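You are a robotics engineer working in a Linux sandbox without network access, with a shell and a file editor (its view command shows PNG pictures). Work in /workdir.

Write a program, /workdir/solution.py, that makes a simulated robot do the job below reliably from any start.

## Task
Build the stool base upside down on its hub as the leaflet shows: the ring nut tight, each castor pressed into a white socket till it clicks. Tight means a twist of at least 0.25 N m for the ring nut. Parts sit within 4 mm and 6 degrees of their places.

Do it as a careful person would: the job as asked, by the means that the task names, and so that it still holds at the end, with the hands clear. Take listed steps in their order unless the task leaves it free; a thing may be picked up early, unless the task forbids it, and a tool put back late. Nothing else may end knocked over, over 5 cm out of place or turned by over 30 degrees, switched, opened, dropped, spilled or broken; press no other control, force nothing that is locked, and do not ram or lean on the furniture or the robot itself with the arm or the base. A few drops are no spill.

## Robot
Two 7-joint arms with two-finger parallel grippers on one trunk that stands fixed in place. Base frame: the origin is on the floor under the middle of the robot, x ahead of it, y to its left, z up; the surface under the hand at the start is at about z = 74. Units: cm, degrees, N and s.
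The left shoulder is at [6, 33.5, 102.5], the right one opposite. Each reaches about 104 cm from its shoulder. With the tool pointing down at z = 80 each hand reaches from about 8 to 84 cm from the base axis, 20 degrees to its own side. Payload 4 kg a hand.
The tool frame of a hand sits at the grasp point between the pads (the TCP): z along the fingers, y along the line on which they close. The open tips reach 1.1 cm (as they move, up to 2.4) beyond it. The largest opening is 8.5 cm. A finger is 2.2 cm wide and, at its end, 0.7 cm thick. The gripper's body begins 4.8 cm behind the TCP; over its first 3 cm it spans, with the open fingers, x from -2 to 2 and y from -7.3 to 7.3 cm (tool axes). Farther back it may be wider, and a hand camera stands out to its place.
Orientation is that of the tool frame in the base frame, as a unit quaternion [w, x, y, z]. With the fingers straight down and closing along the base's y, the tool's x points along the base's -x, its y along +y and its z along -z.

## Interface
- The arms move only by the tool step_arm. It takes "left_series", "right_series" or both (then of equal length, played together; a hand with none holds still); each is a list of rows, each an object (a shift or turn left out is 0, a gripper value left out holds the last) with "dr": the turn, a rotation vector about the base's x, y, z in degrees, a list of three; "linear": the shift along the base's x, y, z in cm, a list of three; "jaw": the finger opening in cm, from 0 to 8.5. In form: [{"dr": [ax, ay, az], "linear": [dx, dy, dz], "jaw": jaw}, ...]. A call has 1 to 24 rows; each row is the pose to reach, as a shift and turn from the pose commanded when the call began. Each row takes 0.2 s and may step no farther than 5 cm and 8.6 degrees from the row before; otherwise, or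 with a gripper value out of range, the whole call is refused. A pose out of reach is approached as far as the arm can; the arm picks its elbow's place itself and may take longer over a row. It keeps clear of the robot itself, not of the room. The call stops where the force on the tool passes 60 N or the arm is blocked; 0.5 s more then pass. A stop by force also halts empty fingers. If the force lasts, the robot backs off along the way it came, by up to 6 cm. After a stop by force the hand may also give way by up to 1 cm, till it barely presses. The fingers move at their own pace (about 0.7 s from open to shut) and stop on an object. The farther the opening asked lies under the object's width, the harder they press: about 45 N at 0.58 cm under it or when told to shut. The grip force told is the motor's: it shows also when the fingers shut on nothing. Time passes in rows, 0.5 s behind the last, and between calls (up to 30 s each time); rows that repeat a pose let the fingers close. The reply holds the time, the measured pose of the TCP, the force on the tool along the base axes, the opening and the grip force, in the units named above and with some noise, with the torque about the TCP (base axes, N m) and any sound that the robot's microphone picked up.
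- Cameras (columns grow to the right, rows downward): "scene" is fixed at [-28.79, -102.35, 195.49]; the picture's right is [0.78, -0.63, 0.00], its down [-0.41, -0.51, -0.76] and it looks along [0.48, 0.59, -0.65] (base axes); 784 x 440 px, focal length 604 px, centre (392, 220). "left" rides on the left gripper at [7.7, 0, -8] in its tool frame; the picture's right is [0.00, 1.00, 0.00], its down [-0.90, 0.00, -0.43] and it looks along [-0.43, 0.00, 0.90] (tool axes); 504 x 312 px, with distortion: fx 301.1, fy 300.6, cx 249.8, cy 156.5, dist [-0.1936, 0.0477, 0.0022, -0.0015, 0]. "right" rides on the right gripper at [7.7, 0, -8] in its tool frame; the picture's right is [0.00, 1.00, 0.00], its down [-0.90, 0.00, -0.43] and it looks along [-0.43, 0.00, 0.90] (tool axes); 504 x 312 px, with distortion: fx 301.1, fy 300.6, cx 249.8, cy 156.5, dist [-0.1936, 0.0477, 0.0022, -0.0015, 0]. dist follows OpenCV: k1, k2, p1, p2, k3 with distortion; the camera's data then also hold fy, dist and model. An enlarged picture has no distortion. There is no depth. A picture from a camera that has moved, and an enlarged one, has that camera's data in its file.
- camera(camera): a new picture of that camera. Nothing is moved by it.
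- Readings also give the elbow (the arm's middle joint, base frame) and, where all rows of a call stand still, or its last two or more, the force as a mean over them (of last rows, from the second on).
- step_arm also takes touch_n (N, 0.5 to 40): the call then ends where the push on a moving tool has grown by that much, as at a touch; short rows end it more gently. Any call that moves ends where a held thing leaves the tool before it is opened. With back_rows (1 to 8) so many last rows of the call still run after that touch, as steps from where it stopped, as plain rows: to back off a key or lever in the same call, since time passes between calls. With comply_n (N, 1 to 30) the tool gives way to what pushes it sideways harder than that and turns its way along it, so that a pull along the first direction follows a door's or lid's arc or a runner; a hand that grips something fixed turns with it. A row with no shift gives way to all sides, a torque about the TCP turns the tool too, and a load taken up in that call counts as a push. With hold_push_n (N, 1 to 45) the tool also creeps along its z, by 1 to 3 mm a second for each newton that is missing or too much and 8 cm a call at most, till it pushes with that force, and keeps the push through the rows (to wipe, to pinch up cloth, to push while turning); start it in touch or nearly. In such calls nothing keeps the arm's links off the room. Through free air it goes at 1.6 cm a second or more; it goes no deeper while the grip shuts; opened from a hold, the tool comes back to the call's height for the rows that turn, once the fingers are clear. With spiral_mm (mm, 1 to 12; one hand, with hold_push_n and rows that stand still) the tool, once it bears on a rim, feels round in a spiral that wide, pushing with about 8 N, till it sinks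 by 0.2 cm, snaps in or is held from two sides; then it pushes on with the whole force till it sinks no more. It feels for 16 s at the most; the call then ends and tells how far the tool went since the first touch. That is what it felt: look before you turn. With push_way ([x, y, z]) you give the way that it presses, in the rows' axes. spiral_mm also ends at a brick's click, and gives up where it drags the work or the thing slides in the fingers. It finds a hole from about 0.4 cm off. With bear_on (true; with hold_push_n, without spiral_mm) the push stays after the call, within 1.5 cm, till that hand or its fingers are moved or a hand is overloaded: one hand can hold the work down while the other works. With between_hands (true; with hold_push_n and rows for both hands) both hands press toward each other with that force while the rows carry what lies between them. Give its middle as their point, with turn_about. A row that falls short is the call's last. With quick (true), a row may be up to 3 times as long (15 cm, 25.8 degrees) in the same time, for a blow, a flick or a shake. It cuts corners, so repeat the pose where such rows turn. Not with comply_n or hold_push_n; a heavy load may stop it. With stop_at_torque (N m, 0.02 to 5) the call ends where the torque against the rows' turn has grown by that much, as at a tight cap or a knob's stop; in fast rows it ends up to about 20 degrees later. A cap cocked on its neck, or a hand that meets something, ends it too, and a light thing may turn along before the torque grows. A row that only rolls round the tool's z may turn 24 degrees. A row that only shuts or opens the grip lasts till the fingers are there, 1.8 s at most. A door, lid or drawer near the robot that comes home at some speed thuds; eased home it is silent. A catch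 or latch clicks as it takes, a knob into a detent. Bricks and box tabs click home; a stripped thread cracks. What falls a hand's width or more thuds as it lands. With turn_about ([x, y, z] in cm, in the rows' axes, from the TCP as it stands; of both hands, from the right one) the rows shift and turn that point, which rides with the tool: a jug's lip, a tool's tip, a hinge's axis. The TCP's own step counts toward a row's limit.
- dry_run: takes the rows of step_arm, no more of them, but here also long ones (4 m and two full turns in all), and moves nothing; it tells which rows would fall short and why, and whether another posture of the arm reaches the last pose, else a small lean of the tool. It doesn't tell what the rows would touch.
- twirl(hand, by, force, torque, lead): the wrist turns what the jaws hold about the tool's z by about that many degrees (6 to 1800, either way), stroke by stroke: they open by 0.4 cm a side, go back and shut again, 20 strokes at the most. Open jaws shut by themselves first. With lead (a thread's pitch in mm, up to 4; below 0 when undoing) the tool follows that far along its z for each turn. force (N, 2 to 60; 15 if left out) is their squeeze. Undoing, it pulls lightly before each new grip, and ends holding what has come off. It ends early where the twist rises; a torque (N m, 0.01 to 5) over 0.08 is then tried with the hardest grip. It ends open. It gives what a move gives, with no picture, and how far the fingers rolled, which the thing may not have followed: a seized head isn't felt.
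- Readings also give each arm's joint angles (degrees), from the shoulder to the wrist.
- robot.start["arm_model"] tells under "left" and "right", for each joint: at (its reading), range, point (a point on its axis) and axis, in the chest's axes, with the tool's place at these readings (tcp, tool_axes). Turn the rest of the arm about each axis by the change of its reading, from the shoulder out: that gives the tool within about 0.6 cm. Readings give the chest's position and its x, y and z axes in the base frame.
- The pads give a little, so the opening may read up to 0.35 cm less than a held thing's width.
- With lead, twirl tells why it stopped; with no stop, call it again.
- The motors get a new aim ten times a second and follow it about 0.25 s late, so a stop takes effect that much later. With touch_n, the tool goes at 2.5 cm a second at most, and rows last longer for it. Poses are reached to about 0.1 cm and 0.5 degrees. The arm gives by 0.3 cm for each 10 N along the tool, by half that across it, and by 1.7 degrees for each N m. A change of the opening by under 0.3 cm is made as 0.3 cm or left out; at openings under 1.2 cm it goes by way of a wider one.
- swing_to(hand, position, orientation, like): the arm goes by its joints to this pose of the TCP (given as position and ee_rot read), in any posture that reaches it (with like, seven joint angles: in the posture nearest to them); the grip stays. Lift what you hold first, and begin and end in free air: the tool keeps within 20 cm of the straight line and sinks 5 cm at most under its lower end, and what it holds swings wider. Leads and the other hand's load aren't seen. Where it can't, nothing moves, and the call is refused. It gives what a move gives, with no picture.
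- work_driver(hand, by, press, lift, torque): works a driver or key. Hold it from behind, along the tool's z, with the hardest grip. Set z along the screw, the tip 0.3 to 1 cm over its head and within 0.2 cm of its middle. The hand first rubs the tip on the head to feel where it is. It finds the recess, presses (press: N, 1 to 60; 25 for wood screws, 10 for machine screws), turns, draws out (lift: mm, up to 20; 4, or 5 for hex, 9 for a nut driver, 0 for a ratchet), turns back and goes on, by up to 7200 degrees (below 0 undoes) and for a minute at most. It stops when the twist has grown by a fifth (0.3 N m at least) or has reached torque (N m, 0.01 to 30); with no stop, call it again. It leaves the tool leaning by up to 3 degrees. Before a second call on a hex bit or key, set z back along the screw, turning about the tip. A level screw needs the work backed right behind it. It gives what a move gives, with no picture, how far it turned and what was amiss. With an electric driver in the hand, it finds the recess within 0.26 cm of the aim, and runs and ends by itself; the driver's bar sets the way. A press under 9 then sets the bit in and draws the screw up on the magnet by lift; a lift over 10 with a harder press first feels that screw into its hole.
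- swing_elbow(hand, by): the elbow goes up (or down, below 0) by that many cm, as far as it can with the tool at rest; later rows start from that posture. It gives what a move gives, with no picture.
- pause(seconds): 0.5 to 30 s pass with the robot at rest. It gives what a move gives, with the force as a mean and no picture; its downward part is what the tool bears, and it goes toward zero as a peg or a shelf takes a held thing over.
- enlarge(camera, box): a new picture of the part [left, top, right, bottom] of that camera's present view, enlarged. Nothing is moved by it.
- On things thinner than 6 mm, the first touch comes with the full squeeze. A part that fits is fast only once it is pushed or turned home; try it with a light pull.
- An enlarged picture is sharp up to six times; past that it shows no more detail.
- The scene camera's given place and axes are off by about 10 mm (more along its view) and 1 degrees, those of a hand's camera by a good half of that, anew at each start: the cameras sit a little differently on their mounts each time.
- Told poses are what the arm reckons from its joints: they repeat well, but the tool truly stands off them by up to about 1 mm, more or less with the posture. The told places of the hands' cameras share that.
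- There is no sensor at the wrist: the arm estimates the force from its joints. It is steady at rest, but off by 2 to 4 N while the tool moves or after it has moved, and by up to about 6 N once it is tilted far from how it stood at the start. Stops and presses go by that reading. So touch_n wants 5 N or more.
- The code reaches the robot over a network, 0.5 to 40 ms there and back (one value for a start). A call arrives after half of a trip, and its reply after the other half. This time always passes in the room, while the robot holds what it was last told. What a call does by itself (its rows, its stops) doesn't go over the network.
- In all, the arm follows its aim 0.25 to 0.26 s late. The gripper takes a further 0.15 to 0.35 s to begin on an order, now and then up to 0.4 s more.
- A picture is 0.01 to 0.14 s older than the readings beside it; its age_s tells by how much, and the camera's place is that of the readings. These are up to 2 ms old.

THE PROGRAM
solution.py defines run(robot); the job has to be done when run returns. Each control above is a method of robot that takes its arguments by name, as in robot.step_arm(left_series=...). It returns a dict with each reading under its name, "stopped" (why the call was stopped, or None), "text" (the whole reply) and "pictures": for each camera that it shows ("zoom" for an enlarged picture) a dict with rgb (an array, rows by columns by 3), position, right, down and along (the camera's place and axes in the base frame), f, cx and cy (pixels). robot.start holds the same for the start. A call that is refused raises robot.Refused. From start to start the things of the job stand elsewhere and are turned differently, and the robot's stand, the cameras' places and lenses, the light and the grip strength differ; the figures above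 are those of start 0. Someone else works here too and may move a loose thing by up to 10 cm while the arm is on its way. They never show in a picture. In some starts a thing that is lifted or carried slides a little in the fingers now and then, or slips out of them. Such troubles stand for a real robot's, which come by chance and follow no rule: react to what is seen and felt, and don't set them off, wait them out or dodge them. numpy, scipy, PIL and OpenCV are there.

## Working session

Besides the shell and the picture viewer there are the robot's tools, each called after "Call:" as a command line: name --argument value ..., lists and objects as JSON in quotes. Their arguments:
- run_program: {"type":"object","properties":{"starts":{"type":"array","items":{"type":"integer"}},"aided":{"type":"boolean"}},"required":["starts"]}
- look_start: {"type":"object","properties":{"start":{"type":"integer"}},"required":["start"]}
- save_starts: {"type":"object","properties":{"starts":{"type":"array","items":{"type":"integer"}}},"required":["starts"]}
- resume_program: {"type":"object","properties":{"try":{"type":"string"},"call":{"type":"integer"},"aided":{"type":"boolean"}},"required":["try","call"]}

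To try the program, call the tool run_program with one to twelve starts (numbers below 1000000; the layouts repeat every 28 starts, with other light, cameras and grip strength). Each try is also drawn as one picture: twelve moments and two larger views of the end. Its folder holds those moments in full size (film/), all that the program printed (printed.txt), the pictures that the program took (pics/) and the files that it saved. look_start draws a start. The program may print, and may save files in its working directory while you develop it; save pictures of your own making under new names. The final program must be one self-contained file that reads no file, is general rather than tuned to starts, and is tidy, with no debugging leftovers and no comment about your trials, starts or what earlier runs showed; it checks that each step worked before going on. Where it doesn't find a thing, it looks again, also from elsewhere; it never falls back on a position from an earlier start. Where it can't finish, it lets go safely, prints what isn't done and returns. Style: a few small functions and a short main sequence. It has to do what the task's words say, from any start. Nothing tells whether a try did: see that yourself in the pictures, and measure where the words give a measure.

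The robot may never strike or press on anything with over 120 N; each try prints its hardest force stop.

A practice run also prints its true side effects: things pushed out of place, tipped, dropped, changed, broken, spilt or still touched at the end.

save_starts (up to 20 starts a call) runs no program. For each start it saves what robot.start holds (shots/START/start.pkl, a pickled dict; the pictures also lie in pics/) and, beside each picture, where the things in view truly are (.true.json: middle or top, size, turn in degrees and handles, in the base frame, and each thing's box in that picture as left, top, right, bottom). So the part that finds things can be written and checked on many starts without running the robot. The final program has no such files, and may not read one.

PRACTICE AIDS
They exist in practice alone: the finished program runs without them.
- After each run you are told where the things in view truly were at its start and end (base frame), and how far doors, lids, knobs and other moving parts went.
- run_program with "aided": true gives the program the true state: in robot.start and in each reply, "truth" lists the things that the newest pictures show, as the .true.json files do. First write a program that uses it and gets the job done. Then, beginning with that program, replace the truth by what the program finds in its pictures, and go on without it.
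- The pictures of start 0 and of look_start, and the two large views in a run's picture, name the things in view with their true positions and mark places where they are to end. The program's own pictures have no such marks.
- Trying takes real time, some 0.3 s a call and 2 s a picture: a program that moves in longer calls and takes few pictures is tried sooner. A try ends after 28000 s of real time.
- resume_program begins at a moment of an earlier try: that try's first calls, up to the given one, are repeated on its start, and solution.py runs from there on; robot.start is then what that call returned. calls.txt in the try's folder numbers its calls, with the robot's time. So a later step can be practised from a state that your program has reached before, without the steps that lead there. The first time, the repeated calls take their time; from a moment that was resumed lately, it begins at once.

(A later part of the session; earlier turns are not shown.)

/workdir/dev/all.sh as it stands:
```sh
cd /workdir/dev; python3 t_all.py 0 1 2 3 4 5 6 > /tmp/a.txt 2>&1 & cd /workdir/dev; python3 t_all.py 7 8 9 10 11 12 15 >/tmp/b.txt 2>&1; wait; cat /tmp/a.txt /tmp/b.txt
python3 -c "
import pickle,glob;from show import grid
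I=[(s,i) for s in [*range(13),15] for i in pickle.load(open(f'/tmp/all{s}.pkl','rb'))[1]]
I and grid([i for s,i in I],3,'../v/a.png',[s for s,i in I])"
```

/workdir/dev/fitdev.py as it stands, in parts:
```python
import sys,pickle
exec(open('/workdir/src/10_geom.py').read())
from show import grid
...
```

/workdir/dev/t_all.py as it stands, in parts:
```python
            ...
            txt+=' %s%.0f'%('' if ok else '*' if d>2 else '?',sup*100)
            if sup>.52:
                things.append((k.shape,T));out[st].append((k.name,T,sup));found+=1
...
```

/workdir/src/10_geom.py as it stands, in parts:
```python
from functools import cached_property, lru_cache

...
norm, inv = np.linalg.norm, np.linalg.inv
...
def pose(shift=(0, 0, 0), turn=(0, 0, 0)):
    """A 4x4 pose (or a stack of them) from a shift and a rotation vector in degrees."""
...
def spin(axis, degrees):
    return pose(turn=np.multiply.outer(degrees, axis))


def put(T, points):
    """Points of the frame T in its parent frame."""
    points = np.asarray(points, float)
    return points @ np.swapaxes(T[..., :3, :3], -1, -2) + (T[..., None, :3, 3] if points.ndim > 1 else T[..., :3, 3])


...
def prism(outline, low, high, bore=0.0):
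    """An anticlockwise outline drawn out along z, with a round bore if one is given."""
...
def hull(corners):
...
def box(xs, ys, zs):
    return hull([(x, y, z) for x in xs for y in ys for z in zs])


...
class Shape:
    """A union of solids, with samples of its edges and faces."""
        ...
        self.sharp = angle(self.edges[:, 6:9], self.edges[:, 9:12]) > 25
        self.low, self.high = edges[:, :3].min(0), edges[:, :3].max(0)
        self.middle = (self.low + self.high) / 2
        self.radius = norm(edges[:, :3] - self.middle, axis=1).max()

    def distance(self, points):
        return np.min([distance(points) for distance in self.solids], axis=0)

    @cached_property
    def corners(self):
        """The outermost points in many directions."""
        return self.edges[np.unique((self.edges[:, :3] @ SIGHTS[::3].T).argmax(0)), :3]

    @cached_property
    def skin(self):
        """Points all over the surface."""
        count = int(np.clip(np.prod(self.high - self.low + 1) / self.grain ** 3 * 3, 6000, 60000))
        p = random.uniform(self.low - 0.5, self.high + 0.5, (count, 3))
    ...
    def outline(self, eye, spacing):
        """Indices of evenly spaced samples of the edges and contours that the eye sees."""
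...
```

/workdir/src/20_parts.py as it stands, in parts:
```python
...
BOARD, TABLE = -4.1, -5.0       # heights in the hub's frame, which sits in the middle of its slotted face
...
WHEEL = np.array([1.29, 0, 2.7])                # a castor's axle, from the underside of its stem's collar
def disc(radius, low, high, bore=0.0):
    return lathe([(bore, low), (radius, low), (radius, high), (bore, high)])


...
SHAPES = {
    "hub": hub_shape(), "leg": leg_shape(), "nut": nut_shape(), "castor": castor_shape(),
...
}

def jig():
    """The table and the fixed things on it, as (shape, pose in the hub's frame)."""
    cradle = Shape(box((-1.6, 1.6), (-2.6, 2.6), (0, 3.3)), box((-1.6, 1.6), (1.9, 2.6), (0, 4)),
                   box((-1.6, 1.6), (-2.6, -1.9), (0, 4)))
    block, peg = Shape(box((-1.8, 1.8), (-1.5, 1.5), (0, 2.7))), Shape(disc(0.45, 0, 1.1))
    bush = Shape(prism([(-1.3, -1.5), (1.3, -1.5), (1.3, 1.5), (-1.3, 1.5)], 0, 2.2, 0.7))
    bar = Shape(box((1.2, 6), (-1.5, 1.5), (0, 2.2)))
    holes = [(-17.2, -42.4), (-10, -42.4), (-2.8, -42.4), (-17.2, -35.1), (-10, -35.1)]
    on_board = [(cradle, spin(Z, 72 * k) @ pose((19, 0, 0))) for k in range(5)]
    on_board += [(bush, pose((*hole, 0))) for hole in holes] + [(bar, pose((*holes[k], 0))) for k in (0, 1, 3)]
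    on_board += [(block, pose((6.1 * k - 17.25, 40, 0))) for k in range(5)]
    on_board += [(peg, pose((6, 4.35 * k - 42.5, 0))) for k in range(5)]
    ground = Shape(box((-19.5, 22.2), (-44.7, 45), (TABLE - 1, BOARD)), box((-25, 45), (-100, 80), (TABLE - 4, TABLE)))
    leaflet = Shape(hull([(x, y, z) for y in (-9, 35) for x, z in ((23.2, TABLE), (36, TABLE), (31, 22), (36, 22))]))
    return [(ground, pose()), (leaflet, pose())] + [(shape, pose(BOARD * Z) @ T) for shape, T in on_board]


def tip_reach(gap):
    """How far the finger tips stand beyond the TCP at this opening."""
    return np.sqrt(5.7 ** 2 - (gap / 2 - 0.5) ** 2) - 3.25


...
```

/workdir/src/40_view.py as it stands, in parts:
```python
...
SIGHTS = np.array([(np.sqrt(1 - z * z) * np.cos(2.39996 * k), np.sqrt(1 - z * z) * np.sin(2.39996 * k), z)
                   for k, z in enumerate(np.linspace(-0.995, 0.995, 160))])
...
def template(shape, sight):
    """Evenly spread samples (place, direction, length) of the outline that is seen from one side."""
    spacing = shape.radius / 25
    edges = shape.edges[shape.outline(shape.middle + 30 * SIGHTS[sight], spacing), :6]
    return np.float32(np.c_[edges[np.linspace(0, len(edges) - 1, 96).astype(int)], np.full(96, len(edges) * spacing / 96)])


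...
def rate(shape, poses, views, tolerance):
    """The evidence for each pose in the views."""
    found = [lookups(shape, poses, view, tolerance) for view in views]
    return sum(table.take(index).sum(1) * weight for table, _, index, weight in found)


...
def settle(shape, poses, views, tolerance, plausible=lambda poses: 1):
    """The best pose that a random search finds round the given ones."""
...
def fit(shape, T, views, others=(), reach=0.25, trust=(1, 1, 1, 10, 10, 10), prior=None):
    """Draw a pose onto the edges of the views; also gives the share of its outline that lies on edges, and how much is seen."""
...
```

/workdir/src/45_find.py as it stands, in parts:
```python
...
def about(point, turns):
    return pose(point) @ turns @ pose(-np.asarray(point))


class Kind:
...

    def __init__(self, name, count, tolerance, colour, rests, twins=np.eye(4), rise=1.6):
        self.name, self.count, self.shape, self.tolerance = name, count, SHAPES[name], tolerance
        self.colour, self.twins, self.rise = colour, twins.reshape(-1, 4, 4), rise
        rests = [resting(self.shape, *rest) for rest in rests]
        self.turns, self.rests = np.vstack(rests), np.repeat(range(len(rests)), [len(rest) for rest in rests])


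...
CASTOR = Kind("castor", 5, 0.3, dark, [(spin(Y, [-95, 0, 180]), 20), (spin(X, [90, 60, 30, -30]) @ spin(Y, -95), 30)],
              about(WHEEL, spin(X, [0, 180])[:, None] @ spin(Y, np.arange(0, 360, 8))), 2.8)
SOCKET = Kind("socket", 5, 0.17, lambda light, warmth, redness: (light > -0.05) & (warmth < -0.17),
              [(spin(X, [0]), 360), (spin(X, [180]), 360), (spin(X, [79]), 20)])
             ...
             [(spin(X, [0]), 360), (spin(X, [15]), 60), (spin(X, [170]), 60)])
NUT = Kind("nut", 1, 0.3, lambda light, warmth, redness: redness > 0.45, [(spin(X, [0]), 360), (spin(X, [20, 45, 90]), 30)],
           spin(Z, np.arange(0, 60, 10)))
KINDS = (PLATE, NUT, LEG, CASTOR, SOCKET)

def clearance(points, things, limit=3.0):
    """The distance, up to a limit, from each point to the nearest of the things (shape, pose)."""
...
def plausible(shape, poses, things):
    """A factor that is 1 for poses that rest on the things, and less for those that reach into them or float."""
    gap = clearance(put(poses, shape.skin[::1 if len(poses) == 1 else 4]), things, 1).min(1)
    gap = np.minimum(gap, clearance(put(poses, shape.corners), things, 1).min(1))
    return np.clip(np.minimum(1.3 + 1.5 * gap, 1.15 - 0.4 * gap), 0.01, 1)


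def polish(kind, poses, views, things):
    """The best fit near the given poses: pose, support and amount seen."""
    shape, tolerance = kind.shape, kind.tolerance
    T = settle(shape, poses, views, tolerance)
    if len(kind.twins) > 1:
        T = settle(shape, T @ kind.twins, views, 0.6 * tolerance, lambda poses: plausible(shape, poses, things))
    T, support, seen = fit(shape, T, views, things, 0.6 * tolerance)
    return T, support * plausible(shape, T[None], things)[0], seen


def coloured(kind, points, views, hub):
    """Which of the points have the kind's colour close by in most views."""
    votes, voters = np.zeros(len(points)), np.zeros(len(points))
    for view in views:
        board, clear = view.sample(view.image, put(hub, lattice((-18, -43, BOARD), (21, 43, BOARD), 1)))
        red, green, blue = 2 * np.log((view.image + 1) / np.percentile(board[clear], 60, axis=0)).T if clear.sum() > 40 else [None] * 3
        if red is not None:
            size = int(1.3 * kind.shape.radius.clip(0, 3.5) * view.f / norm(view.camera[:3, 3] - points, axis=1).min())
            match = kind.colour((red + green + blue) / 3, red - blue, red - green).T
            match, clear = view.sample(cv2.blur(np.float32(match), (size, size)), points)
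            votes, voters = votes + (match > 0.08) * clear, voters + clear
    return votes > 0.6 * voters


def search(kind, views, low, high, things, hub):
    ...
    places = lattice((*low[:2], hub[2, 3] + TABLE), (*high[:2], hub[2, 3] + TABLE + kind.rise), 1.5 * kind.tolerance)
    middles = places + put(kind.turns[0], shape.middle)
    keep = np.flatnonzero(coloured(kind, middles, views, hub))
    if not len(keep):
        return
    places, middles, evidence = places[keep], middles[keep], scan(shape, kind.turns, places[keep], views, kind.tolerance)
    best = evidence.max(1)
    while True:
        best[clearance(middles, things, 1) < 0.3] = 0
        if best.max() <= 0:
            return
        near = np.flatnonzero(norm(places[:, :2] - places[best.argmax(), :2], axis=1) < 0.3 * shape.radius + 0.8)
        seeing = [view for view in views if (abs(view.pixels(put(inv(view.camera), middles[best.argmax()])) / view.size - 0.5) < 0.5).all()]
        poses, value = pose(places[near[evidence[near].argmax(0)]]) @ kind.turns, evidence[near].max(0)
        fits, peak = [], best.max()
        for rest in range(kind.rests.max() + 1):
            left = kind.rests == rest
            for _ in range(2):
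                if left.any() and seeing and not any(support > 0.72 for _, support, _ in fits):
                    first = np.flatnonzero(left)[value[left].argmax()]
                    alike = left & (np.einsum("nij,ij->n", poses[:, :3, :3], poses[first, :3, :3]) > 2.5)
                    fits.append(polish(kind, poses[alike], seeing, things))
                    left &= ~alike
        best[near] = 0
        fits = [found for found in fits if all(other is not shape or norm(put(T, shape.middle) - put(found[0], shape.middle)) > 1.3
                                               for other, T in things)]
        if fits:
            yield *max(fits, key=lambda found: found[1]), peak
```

```bash
cd /workdir; python3 - <<'E'
s=open('src/10_geom.py').read()
s=s.replace("from functools import","from copy import copy\nfrom functools import")
s=s.replace('''    @cached_property
    def corners(self):''','''    def only(self, wanted):
        """The same solid, seen by those edges alone whose places are wanted."""
        part, keep = copy(self), wanted(*self.edges[:, :3].T)
        part.edges, part.sharp = self.edges[keep], self.sharp[keep]
        part.middle = part.edges[:, :3].mean(0)
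        part.radius = norm(part.edges[:, :3] - part.middle, axis=1).max()
        return part

    @cached_property
    def corners(self):''')
open('src/10_geom.py','w').write(s)
s=open('src/20_parts.py').read()
a=s.index("def jig():");b=s.index("def tip_reach")
s=s[:a]+'''RAIL_HOLES = np.array([(x, y, BOARD) for y, xs in ((-42.5, (-17.2, -10, -2.8)), (-35.2, (-17.2, -10))) for x in xs])


def jig():
    """The table and the fixed things on it, as (shape, pose in the hub's frame)."""
    ground = Shape(box((-19.5, 22.2), (-44.7, 45), (-2, 0)), box((-25, 45), (-100, 80), (-5, TABLE - BOARD)))
    cradle = Shape(box((-1.6, 1.6), (-2.6, 2.6), (0, 3.25)), box((-1.6, 1.6), (1.9, 2.6), (0, 3.95)),
                   box((-1.6, 1.6), (-2.6, -1.9), (0, 3.95)))
    block, peg = Shape(box((-1.8, 1.8), (-1.5, 1.5), (0, 2.7))), Shape(disc(0.42, 0, 1))
    bush = Shape(prism([(-1.3, -1.5), (1.3, -1.5), (1.3, 1.5), (-1.3, 1.5)], 0, 2.1, 0.7))
    bar = Shape(box((1.2, 6), (-1.5, 1.5), (0, 2.1)))
    return [(ground, pose(BOARD * Z)), *((bush, T) for T in pose(RAIL_HOLES)), *((bar, T) for T in pose(RAIL_HOLES[[0, 1, 3]])),
            *((cradle, spin(Z, 72 * k) @ pose((19, 0, BOARD))) for k in range(5)),
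            *((block, pose((6.1 * k - 17.25, 40, BOARD))) for k in range(5)),
            *((peg, pose((5.7, 4.3 * k - 42.7, BOARD))) for k in range(5))]


def surroundings():
    """Where the leaflet's stand and the laundry are beyond the board, in the hub's frame: the hands keep out of there."""
    leaflet = hull([(x, y, z) for y in (-34, 38) for x, z in ((23.2, TABLE), (45, TABLE), (31, 23), (45, 23))])
    laundry = hull([(x, y, z) for x in (-22, 22) for y, z in ((-60.5, TABLE), (-61, TABLE + 2), (-66, 5), (-100, 5), (-100, TABLE))])
    return [(Shape(leaflet), pose()), (Shape(laundry), pose()), (Shape(box((26, 45), (-100, -47), (TABLE, 3))), pose())]


'''+s[b:]
open('src/20_parts.py','w').write(s)
s=open('src/40_view.py').read()
s=s.replace('''    edges = shape.edges[shape.outline(shape.middle + 30 * SIGHTS[sight], spacing), :6]
    return np.float32(np.c_[edges[np.linspace(0, len(edges) - 1, 96).astype(int)], np.full(96, len(edges) * spacing / 96)])
''','''    seen = shape.outline(shape.middle + 30 * SIGHTS[sight], spacing)
    picked = np.append(seen, 0)[np.linspace(0, len(seen) - 1, 96).astype(int)]
    return np.float32(np.c_[shape.edges[picked, :6], np.full(96, shape.edges[seen, 12].clip(spacing).sum() / 96)])
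''')
open('src/40_view.py','w').write(s)
s=open('src/45_find.py').read()
a=s.index("def polish");b=s.index("def coloured")
s=s[:a]+'''STEM = SHAPES["castor"].only(lambda x, y, z: (z < 0.9) & (np.hypot(x, y) < 0.95))
STEM_TURNS = about(WHEEL, spin(X, [0, 180])[:, None] @ spin(Y, np.arange(0, 360, 4))).reshape(-1, 4, 4)


def with_stem(T, views, things, hub):
    """Turn a castor about its axle till its stem is in a hole of the rails, or where the views show it."""
    poses = T @ STEM_TURNS
    to_hole = norm(put(poses, -2.1 * Z)[:, None] - put(hub, RAIL_HOLES), axis=-1).min(1)
    if to_hole.min() < 0.55:
        return poses[to_hole.argmin()]
    evidence = rate(STEM, poses, views, 0.3) + rate(STEM, poses, views, 0.15)
    gap = clearance(put(poses, STEM.corners), things, 1).min(1)
    return poses[np.argmax(evidence * np.interp(gap, (-0.5, -0.15, 0.1, 0.6), (0, 1, 1, 0.7)))]


def polish(kind, poses, views, things, hub):
    """The best fit near the given poses: pose, support and amount seen."""
    shape, tolerance = kind.shape, kind.tolerance
    T = settle(shape, poses, views, tolerance)
    T, support, seen = fit(shape, T, views, things, 0.6 * tolerance)
    if kind is CASTOR:
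        T = with_stem(T, views, things, hub)
        support, seen = fit(shape, T, views, things, 0.05)[1:]
    return T, support * plausible(shape, T[None], things)[0], seen


'''+s[b:]
s=s.replace("fits.append(polish(kind, poses[alike], seeing, things))","fits.append(polish(kind, poses[alike], seeing, things, hub))").replace("best[clearance(middles, things, 1) < 0.3] = 0","best[clearance(middles, things, 1) < 0.1] = 0")
s=s.replace(''', 30)],
              about(WHEEL, spin(X, [0, 180])[:, None] @ spin(Y, np.arange(0, 360, 8))), 2.8)''',", 30)], 2.8)").replace(''', 30)],
           spin(Z, np.arange(0, 60, 10)))''',", 30)])").replace("twins=np.eye(4), ","").replace("self.colour, self.twins, self.rise = colour, twins.reshape(-1, 4, 4), rise","self.colour, self.rise = colour, rise").replace("[(spin(X, [0]), 360), (spin(X, [20, 45, 90]), 30)]","[(spin(Z, [0, 15, 30, 45]), 360), (spin(X, [20, 45, 90]), 30)]")
open('src/45_find.py','w').write(s)
E
sed -i 's/if sup>.52:/if sup>.48:/' dev/t_all.py; bash dev/all.sh
```

```text
0  | pla *41 77 | nut 94 | leg 88 76 83 80 *1 *36 78 | cas *70(2.5 59/95) *69(2.5 76/102) 78 68 *69(2.5 56/95) MISS[53.2, -44.0, 76.0] MISS[67.2, -10.5, 76.9] MISS[66.5, -30.5, 77.0] | soc 74 75 76 78 76 31s
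1  | pla 90 | nut 96 | leg 72 85 82 79 77 | cas 71 68 71 *57(2.7 86/95) *56(2.6 105/95) MISS[45.5, -35.7, 76.0] MISS[60.1, -25.9, 76.9] | soc 65 76 74 69 62 19s
2  | pla 78 | nut 84 | leg 73 74 74 64 80 | cas *50(2.6 84/95) 64 71 66 66 MISS[61.1, -12.5, 76.9] | soc 72 67 69 79 76 19s
3  | pla 90 | nut 98 | leg 80 89 87 90 90 | cas *56(2.7 79/95) 73 71 *63(2.6 75/95) 67 MISS[61.4, -9.5, 76.9] MISS[67.2, -46.5, 76.0] | soc 72 76 76 79 68 18s
4  | pla 87 | nut 97 | leg 81 87 88 88 *31 *0 86 | cas 73 74 73 62 *58(2.7 91/95) MISS[45.9, -37.8, 76.0] | soc 67 77 65 67 78 19s
5  | pla 87 | nut 95 | leg 83 78 81 83 *39 76 | cas *71(2.6 60/95) *63(2.5 76/95) *70(2.6 62/95) *64(2.4 157/95) 71 MISS[60.8, -52.8, 76.0] MISS[63.2, -16.1, 76.9] MISS[70.3, -43.7, 76.9] MISS[61.2, -37.9, 76.9] | soc 74 66 82 ?57(0.5 63/79) *39 *21 *40 *14 *40 *26 *37 MISS[73.2, -28.5, 76.1] 23s
6  | pla 85 | nut 95 | leg 57 75 77 80 83 | cas 74 *60(2.5 87/98) 70 72 70 MISS[66.6, -35.2, 76.1] | soc 68 76 63 74 71 19s
7  | pla 91 | nut 94 | leg 86 78 84 84 84 | cas *69(2.6 76/95) 72 65 76 68 MISS[63.4, -23.2, 76.9] | soc 77 80 72 71 82 18s
8  | pla 90 | nut 94 | leg 90 89 85 85 75 | cas 74 *62(2.6 87/95) ?62(1.1 137/95) *63(2.6 80/96) *61(2.5 62/89) MISS[45.1, -22.3, 76.1] MISS[56.9, -34.9, 76.0] MISS[66.9, -28.0, 76.9] | soc 78 78 73 77 79 17s
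9  | pla 82 | nut 94 | leg 80 81 88 84 83 | cas *61(2.6 62/95) *61(2.5 66/95) *63(2.6 54/95) 71 71 MISS[63.3, -6.7, 76.9] MISS[57.3, 1.1, 76.9] MISS[77.9, -36.7, 76.0] | soc 77 71 79 80 *42 *13 *44 *42 *39 *43 *20 MISS[73.2, -13.5, 76.1] 21s
10  | pla *41 89 | nut 95 | leg 83 87 90 85 87 | cas *55(2.6 59/95) 67 *64(2.6 86/95) 70 59 MISS[56.0, -35.2, 76.0] MISS[63.5, -40.4, 76.0] | soc 71 77 73 71 ?59(0.4 13/0) 19s
11  | pla 79 | nut 82 | leg 80 73 79 *38 72 *38 *35 *32 *0 *0 88 | cas *52(2.2 150/95) *63(2.7 74/95) *53(2.6 57/95) 61 64 MISS[55.0, -53.9, 76.0] MISS[76.8, -53.7, 76.0] MISS[63.5, -21.7, 76.9] | soc 68 69 ?66(0.3 13/0) 69 64 25s
12  | pla 80 | nut 94 | leg 60 87 85 82 83 | cas *65(2.5 63/90) *64(2.5 83/95) *65(2.4 71/95) 61 *0 74 MISS[45.1, -29.3, 76.0] MISS[79.0, -38.9, 76.6] MISS[60.5, -25.9, 76.9] | soc 70 72 75 66 79 20s
15  | pla 91 | nut 92 | leg 80 80 82 81 *35 *32 78 | cas 72 63 59 67 65 | soc 75 65 69 70 70 31s
```

```bash
cd /workdir; ls; wc -l src/*.py dev/*.py; cat src/10_geom.py src/20_parts.py
```

```text
dev
dumpraw.py
mont.py
pics
raw
runs
shots
solution.py
src
start0
v
  198 src/10_geom.py
  111 src/20_parts.py
   43 src/30_arm.py
  210 src/40_view.py
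  127 src/45_find.py
   77 dev/base0.py
   15 dev/e1.py
   25 dev/e2.py
   43 dev/e3.py
   18 dev/e4.py
   39 dev/e5.py
   23 dev/fit_fix.py
   18 dev/fit_hub.py
   25 dev/fit_leg.py
   17 dev/fit_parts.py
   33 dev/fit_small.py
   67 dev/fitdev.py
   27 dev/fitdev2.py
   29 dev/lib.py
   16 dev/look5.py
   20 dev/ortho.py
   15 dev/show.py
   20 dev/t_all.py
    7 dev/t_c.py
   17 dev/t_cal.py
   22 dev/t_col.py
   11 dev/t_fing.py
   20 dev/t_fing2.py
   10 dev/t_hub.py
    8 dev/t_j.py
    7 dev/t_m.py
   12 dev/t_near.py
   13 dev/t_o.py
 1343 total
from copy import copy
from functools import cached_property, lru_cache

import cv2
import numpy as np
from scipy import ndimage
from scipy.optimize import least_squares
from scipy.spatial import ConvexHull
from scipy.spatial.transform import Rotation

# ---------------------------------------------------------------- poses

X, Y, Z = np.eye(3)
norm, inv = np.linalg.norm, np.linalg.inv
random = np.random.default_rng(0)


def unit(v):
    return v / np.maximum(norm(v, axis=-1, keepdims=True), 1e-9)


def pose(shift=(0, 0, 0), turn=(0, 0, 0)):
    """A 4x4 pose (or a stack of them) from a shift and a rotation vector in degrees."""
    shift, turn = np.broadcast_arrays(np.array(shift, float), np.array(turn, float))
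    T = np.zeros(shift.shape[:-1] + (4, 4))
    T[..., :3, :3] = Rotation.from_rotvec(np.radians(turn).reshape(-1, 3)).as_matrix().reshape(shift.shape + (3,))
    T[..., :3, 3], T[..., 3, 3] = shift, 1
    return T


def spin(axis, degrees):
    return pose(turn=np.multiply.outer(degrees, axis))


def put(T, points):
    """Points of the frame T in its parent frame."""
    points = np.asarray(points, float)
    return points @ np.swapaxes(T[..., :3, :3], -1, -2) + (T[..., None, :3, 3] if points.ndim > 1 else T[..., :3, 3])


def turn_between(A, B):
    """The rotation vector, in degrees about the base axes, that turns pose A as pose B is turned."""
    return np.degrees(Rotation.from_matrix(B[:3, :3] @ A[:3, :3].T).as_rotvec())


def angle(u, v):
    return np.degrees(np.arccos(np.clip(np.sum(unit(u) * unit(v), -1), -1, 1)))


def turned_about(T, point, turn):
    return pose(point) @ pose(turn=turn) @ pose(-np.asarray(point)) @ T


# ---------------------------------------------------------------- solids

def flat_distance(*outlines, pad=3.0, cell=0.02):
    """The signed distance to a flat region, as a function of its two coordinates."""
    corners = np.vstack(outlines)
    low = corners.min(0) - pad
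    size = ((corners.max(0) + pad - low) / cell).astype(int)
    inside = np.zeros(size[::-1], np.uint8)
    for outline in outlines:
        cv2.fillPoly(inside, [np.round((outline - low) / cell * 16).astype(np.int32)], 1, shift=4)
    table = (cv2.distanceTransform(1 - inside, cv2.DIST_L2, 5) - cv2.distanceTransform(inside, cv2.DIST_L2, 5)) * cell

    def distance(u, v):
        i, j = (u - low[0]) / cell + 0.5, (v - low[1]) / cell + 0.5
        ci, cj = np.clip(i, 0, size[0] - 1), np.clip(j, 0, size[1] - 1)
        return table[cj.astype(int), ci.astype(int)] + np.maximum(abs(i - ci), abs(j - cj)) * cell
    return distance


def edge_rows(a, b, n1, n2, spacing=0.2):
    """Samples of the edges a-b: place, direction, the normals of both faces, and length."""
    a, b, n1, n2 = (v.reshape(-1, 3) for v in np.broadcast_arrays(a, b, n1, n2))
    length = norm(b - a, axis=1)
    count = np.ceil(length / spacing - 0.017).astype(int)
    i = np.repeat(np.arange(len(a)), count)
    part = (np.arange(len(i)) - np.repeat(np.cumsum(count) - count, count) + 0.5) / count[i]
    return np.c_[a[i] + (b - a)[i] * part[:, None], unit(b - a)[i], n1[i], n2[i], length[i] / count[i]]


def lathe(profile, sides=48):
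    """A closed (radius, height) profile, anticlockwise, turned about z."""
    profile = np.array(profile, float)
    flat = flat_distance(profile, profile * [-1, 1])
    a = np.arange(sides) * 2 * np.pi / sides
    step = unit(np.roll(profile, -1, 0) - profile)

    def ring(r, z, a):
        return np.stack(np.broadcast_arrays(r[:, None] * np.cos(a), r[:, None] * np.sin(a), z[:, None]), -1)
    V, N = ring(*profile.T, a), ring(step[:, 1], -step[:, 0], a + np.pi / sides)
    wall = (abs(step[:, 1]) > 0.05) & (profile[:, 0] + np.roll(profile[:, 0], -1) > 0)
    edges = np.vstack([edge_rows(V, np.roll(V, -1, 1), N, np.roll(N, 1, 0)),
                       edge_rows(V[wall], np.roll(V, -1, 0)[wall], N[wall], np.roll(N, 1, 1)[wall])])
    return lambda p: flat(np.hypot(p[..., 0], p[..., 1]), p[..., 2]), edges


def prism(outline, low, high, bore=0.0):
    """An anticlockwise outline drawn out along z, with a round bore if one is given."""
    outline = np.array(outline, float)
    flat = flat_distance(outline)
    A, B = (np.c_[outline, np.full(len(outline), z)] for z in (low, high))
    N = unit(np.cross(np.roll(A, -1, 0) - A, Z))
    edges = np.vstack([edge_rows(A, np.roll(A, -1, 0), N, -Z), edge_rows(B, np.roll(B, -1, 0), N, Z),
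                       edge_rows(A, B, N, np.roll(N, 1, 0))])

    def distance(p):
        d = np.maximum(flat(p[..., 0], p[..., 1]), np.maximum(low - p[..., 2], p[..., 2] - high))
        return np.maximum(d, bore - np.hypot(p[..., 0], p[..., 1])) if bore else d
    return distance, edges


def hull(corners):
    corners = np.array(corners, float)
    h = ConvexHull(corners)
    face, k = np.nonzero(h.neighbors > np.arange(len(h.neighbors))[:, None])
    n1, n2 = h.equations[face, :3], h.equations[h.neighbors[face, k], :3]
    bent = angle(n1, n2) > 2
    a, b = corners[h.simplices[face, (k + 1) % 3]], corners[h.simplices[face, (k + 2) % 3]]
    planes = np.unique(h.equations.round(4), axis=0)
    return lambda p: (p @ planes[:, :3].T + planes[:, 3]).max(-1), edge_rows(a[bent], b[bent], n1[bent], n2[bent])


def box(xs, ys, zs):
    return hull([(x, y, z) for x in xs for y in ys for z in zs])


def placed(solid, T):
    distance, e = solid
    back, R = inv(T), T[:3, :3].T
    return lambda p: distance(put(back, p)), np.c_[put(T, e[:, :3]), e[:, 3:6] @ R, e[:, 6:9] @ R, e[:, 9:12] @ R, e[:, 12]]


class Shape:
    """A union of solids, with samples of its edges and faces."""

    def __init__(self, *solids, grain=0.35):
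        self.solids, self.grain = [distance for distance, _ in solids], grain
        edges = np.vstack([edges for _, edges in solids])
        at, n1, n2 = edges[:, :3], edges[:, 6:9], edges[:, 9:12]
        bare = [self.distance(at + 0.08 * a - 0.05 * unit(b - a * np.sum(a * b, 1)[:, None])) > 0.01
                for a, b in ((n1, n2), (n2, n1))]
        self.edges = edges[bare[0] & bare[1]]
        self.sharp = angle(self.edges[:, 6:9], self.edges[:, 9:12]) > 25
        self.low, self.high = edges[:, :3].min(0), edges[:, :3].max(0)
        self.middle = (self.low + self.high) / 2
        self.radius = norm(edges[:, :3] - self.middle, axis=1).max()

    def distance(self, points):
        return np.min([distance(points) for distance in self.solids], axis=0)

    def only(self, wanted):
        """The same solid, seen by those edges alone whose places are wanted."""
        part, keep = copy(self), wanted(*self.edges[:, :3].T)
        part.edges, part.sharp = self.edges[keep], self.sharp[keep]
        part.middle = part.edges[:, :3].mean(0)
        part.radius = norm(part.edges[:, :3] - part.middle, axis=1).max()
        return part

    @cached_property
    def corners(self):
        """The outermost points in many directions."""
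        return self.edges[np.unique((self.edges[:, :3] @ SIGHTS[::3].T).argmax(0)), :3]

    @cached_property
    def skin(self):
        """Points all over the surface."""
        count = int(np.clip(np.prod(self.high - self.low + 1) / self.grain ** 3 * 3, 6000, 60000))
        p = random.uniform(self.low - 0.5, self.high + 0.5, (count, 3))
        for _ in range(3):
            normal = unit(np.stack([self.distance(p + d) - self.distance(p - d) for d in 0.06 * np.eye(3)], 1))
            p = p - normal * self.distance(p)[:, None]
        p = np.vstack([self.corners, p[abs(self.distance(p)) < 0.03]])
        return p[np.unique(np.round(p / self.grain), axis=0, return_index=True)[1]]

    def hides(self, points, eye, margin=-0.06):
        """Which of the points this shape hides from the eye (all in its own frame)."""
        way = unit(eye - points)
        with np.errstate(divide="ignore", invalid="ignore"):
            t = np.stack([(self.low - points) / way, (self.high - points) / way])
        near, far = np.maximum(t.min(0).max(1), 0.15), t.max(0).min(1)
        hidden = near < far
        steps = near[hidden, None] + (far - near)[hidden, None] * np.linspace(0, 1, 24) ** 1.3
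        hidden[hidden] = self.distance(points[hidden, None] + way[hidden, None] * steps[..., None]).min(1) < margin
        return hidden

    def outline(self, eye, spacing):
        """Indices of evenly spaced samples of the edges and contours that the eye sees."""
        e = self.edges
        sight = unit(eye - e[:, :3])
        a, b = np.sum(sight * e[:, 6:9], 1), np.sum(sight * e[:, 9:12], 1)
        i = np.flatnonzero((a * b < 0) | (self.sharp & (a > 0) & (b > 0)))
        run = np.cumsum(e[i, 12] * norm(np.cross(e[i, 3:6], sight[i]), axis=1)) // spacing
        i = i[np.diff(run, prepend=-1) > 0]
        return i[~self.hides(e[i, :3], eye)]


# ---------------------------------------------------------------- the kit, its jig and the gripper

BOARD, TABLE = -4.1, -5.0       # heights in the hub's frame, which sits in the middle of its slotted face
TENON, BOSS = 3.04, np.array([16.0, 0, 2.43])   # radius of a seated leg's tip; the mouth of its bore, in its frame
WHEEL = np.array([1.29, 0, 2.7])                # a castor's axle, from the underside of its stem's collar


def disc(radius, low, high, bore=0.0):
    return lathe([(bore, low), (radius, low), (radius, high), (bore, high)])


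def hub_shape():
    arc = np.radians(np.linspace(6.7, 65.3, 11))
    slot = [(4.06, -0.61), (4.06, -1.07), (3.02, -1.07), (3.02, 1.07), (4.06, 1.07), (4.06, 0.61)]
    fifth = np.pad(np.vstack([slot, 5.2 * np.c_[np.cos(arc), np.sin(arc)]]), ((0, 0), (0, 1)))
    distance, edges = prism(put(spin(Z, 72 * np.arange(5)), fifth).reshape(-1, 3)[:, :2], BOARD, 0)
    return Shape((distance, edges[edges[:, 2] > -3.2]),
                 lathe([(1.86, -0.2), (2.29, -0.2), (2.29, 2.86), (2.05, 3.1), (1.86, 3.1)]))


def leg_shape():
    def section(x, half, top, low):
        rim = ((half, top), (half, (top + 2 * low) / 3), (0.68 * half, low + 0.1), (0, low))
        return [(x, side * y, z) for side in (-1, 1) for y, z in rim]
    head = [(x, side * y, z) for side in (-1, 1) for x, y, z in
            ((0, 1.03, 0), (1, 1.03, 0), (0, 1.03, -3.1), (1, 1.03, -3.1), (0.1, 0.9, -3.36), (0.9, 0.9, -3.36))]
    knee = section(4.85, 1.5, 0.255, -3.22)
    boss = lathe([(0, -3.18), (1.3, -3.18), (1.545, -2.88), (1.545, 0), (0.93, 0), (0.83, -0.1), (0.83, -2.2), (0, -2.2)])
    return Shape(hull(head), box((0.9, 2.35), (-0.58, 0.58), (-3.36, 0)), hull(section(2.25, 1.5, 0, -3.36) + knee),
                 hull(knee + section(15.1, 1.08, 2.24, -0.54)), placed(boss, pose(BOSS)), grain=0.6)


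def nut_shape():
    a = np.radians(np.arange(0, 360, 5))
    r = 3.0 + 0.12 * np.cos(6 * a) - 0.03 * np.cos(12 * a)
    return Shape(prism(np.c_[r * np.cos(a), r * np.sin(a)], -0.9, 0.9, 2.34), disc(2.6, -0.9, 0.9, 2.34), grain=0.5)


def castor_shape():
    axle = pose(WHEEL, (90, 0, 0))
    tyre = lathe([(1.55, 0.71), (2.0, 0.71), (2.0, 1.93), (1.83, 2.1), (1.55, 2.1)])
    stem = lathe([(0, -1.9), (0.37, -1.9), (0.52, -1.6), (0.52, 0), (0.9, 0), (0.9, 0.32), (0, 0.32)])
    return Shape(placed(tyre, axle), placed(tyre, axle @ spin(X, 180)), placed(disc(1.56, -2.13, 2.13), axle),
                 placed(disc(1.8, -0.8, 0.8), axle), disc(0.71, 0.3, 2.9), stem, grain=0.5)


SHAPES = {
    "hub": hub_shape(), "leg": leg_shape(), "nut": nut_shape(), "castor": castor_shape(),
    "plate": Shape(lathe([(2.33, 0), (5, 0), (5, 0.25), (2.83, 0.25), (2.83, 1.12), (2.33, 1.12)], 64), grain=0.6),
    "socket": Shape(lathe([(0.54, -1.99), (0.69, -1.99), (0.8, -1.82), (0.8, 0), (1.15, 0), (1.15, 0.41), (0.54, 0.41)]), grain=0.3),
}


RAIL_HOLES = np.array([(x, y, BOARD) for y, xs in ((-42.5, (-17.2, -10, -2.8)), (-35.2, (-17.2, -10))) for x in xs])


def jig():
    """The table and the fixed things on it, as (shape, pose in the hub's frame)."""
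    ground = Shape(box((-19.5, 22.2), (-44.7, 45), (-2, 0)), box((-25, 45), (-100, 80), (-5, TABLE - BOARD)))
    cradle = Shape(box((-1.6, 1.6), (-2.6, 2.6), (0, 3.25)), box((-1.6, 1.6), (1.9, 2.6), (0, 3.95)),
                   box((-1.6, 1.6), (-2.6, -1.9), (0, 3.95)))
    block, peg = Shape(box((-1.8, 1.8), (-1.5, 1.5), (0, 2.7))), Shape(disc(0.42, 0, 1))
    bush = Shape(prism([(-1.3, -1.5), (1.3, -1.5), (1.3, 1.5), (-1.3, 1.5)], 0, 2.1, 0.7))
    bar = Shape(box((1.2, 6), (-1.5, 1.5), (0, 2.1)))
    return [(ground, pose(BOARD * Z)), *((bush, T) for T in pose(RAIL_HOLES)), *((bar, T) for T in pose(RAIL_HOLES[[0, 1, 3]])),
            *((cradle, spin(Z, 72 * k) @ pose((19, 0, BOARD))) for k in range(5)),
            *((block, pose((6.1 * k - 17.25, 40, BOARD))) for k in range(5)),
            *((peg, pose((5.7, 4.3 * k - 42.7, BOARD))) for k in range(5))]


def surroundings():
    """Where the leaflet's stand and the laundry are beyond the board, in the hub's frame: the hands keep out of there."""
    leaflet = hull([(x, y, z) for y in (-34, 38) for x, z in ((23.2, TABLE), (45, TABLE), (31, 23), (45, 23))])
    laundry = hull([(x, y, z) for x in (-22, 22) for y, z in ((-60.5, TABLE), (-61, TABLE + 2), (-66, 5), (-100, 5), (-100, TABLE))])
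    return [(Shape(leaflet), pose()), (Shape(laundry), pose()), (Shape(box((26, 45), (-100, -47), (TABLE, 3))), pose())]


def tip_reach(gap):
    """How far the finger tips stand beyond the TCP at this opening."""
    return np.sqrt(5.7 ** 2 - (gap / 2 - 0.5) ** 2) - 3.25


def finger_corners(gap):
    """The corners of the convex pieces of both fingers, in the tool's frame."""
    y, tip = gap / 2, tip_reach(gap)
    elbow_y, elbow_z = 6.3 + 0.12 * gap, -6.6 - 0.25 * gap
    pad = [(x * w, y + d, tip - z) for x in (-1, 1) for d in (0, 0.66) for w, z in ((0.75, 0), (1, 0.11), (1.1, 0.36), (1.1, 3.75))]
    back = [(x, y + d, tip + z) for x in (-0.75, 0.75) for d, z in ((0.6, -0.65), (1.15, -0.65), (1.3, -1.1), (1.3, -4), (0.6, -4))]
    knuckle = [(x, y + d, tip + z) for x in (-1.5, 1.5) for d, z in ((0.1, -3.9), (1.5, -3.9), (3.1, -4.7), (3.1, -5.6), (0.1, -5.6))]
    links = [(x, *yz) for x in (-1.95, 1.95) for yz in
             ((y + 0.1, tip - 5.6), (y + 3.1, tip - 5.3), (elbow_y, elbow_z), (elbow_y - 1, elbow_z - 0.8), (0.5, -8))]
    return [np.array(piece) * (1, side, 1) for side in (-1, 1) for piece in (pad, back, knuckle, links)]


@lru_cache(None)
def fingers(gap):
    return Shape(*map(hull, finger_corners(gap)), grain=0.55)


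def hand_points(gap):
    """Points all over the gripper, its camera and the wrist, in the tool's frame."""
    points = fingers(round(gap, 1)).skin
    return np.vstack([points[(points[:, 2] > -3.5) | (np.arange(len(points)) % 3 == 0)], WRIST.skin])


WRIST = Shape(box((-1.5, 1.5), (-4.2, 4.2), (-10.5, -4.8)), disc(3.8, -20, -10.4), disc(4.8, -35.5, -20),
              box((-5.5, -3.1), (-1.7, 1.7), (-12, -8.4)), box((3.7, 7.8), (-4.6, 4.6), (-16.5, -14)),
              hull([(x, y, z) for y in (-1.7, 1.7) for x, z in ((6.4, -9.6), (8.9, -8.5), (9.9, -10.7), (7.7, -11.8), (3.7, -12.4))]),
              grain=1.5)
```

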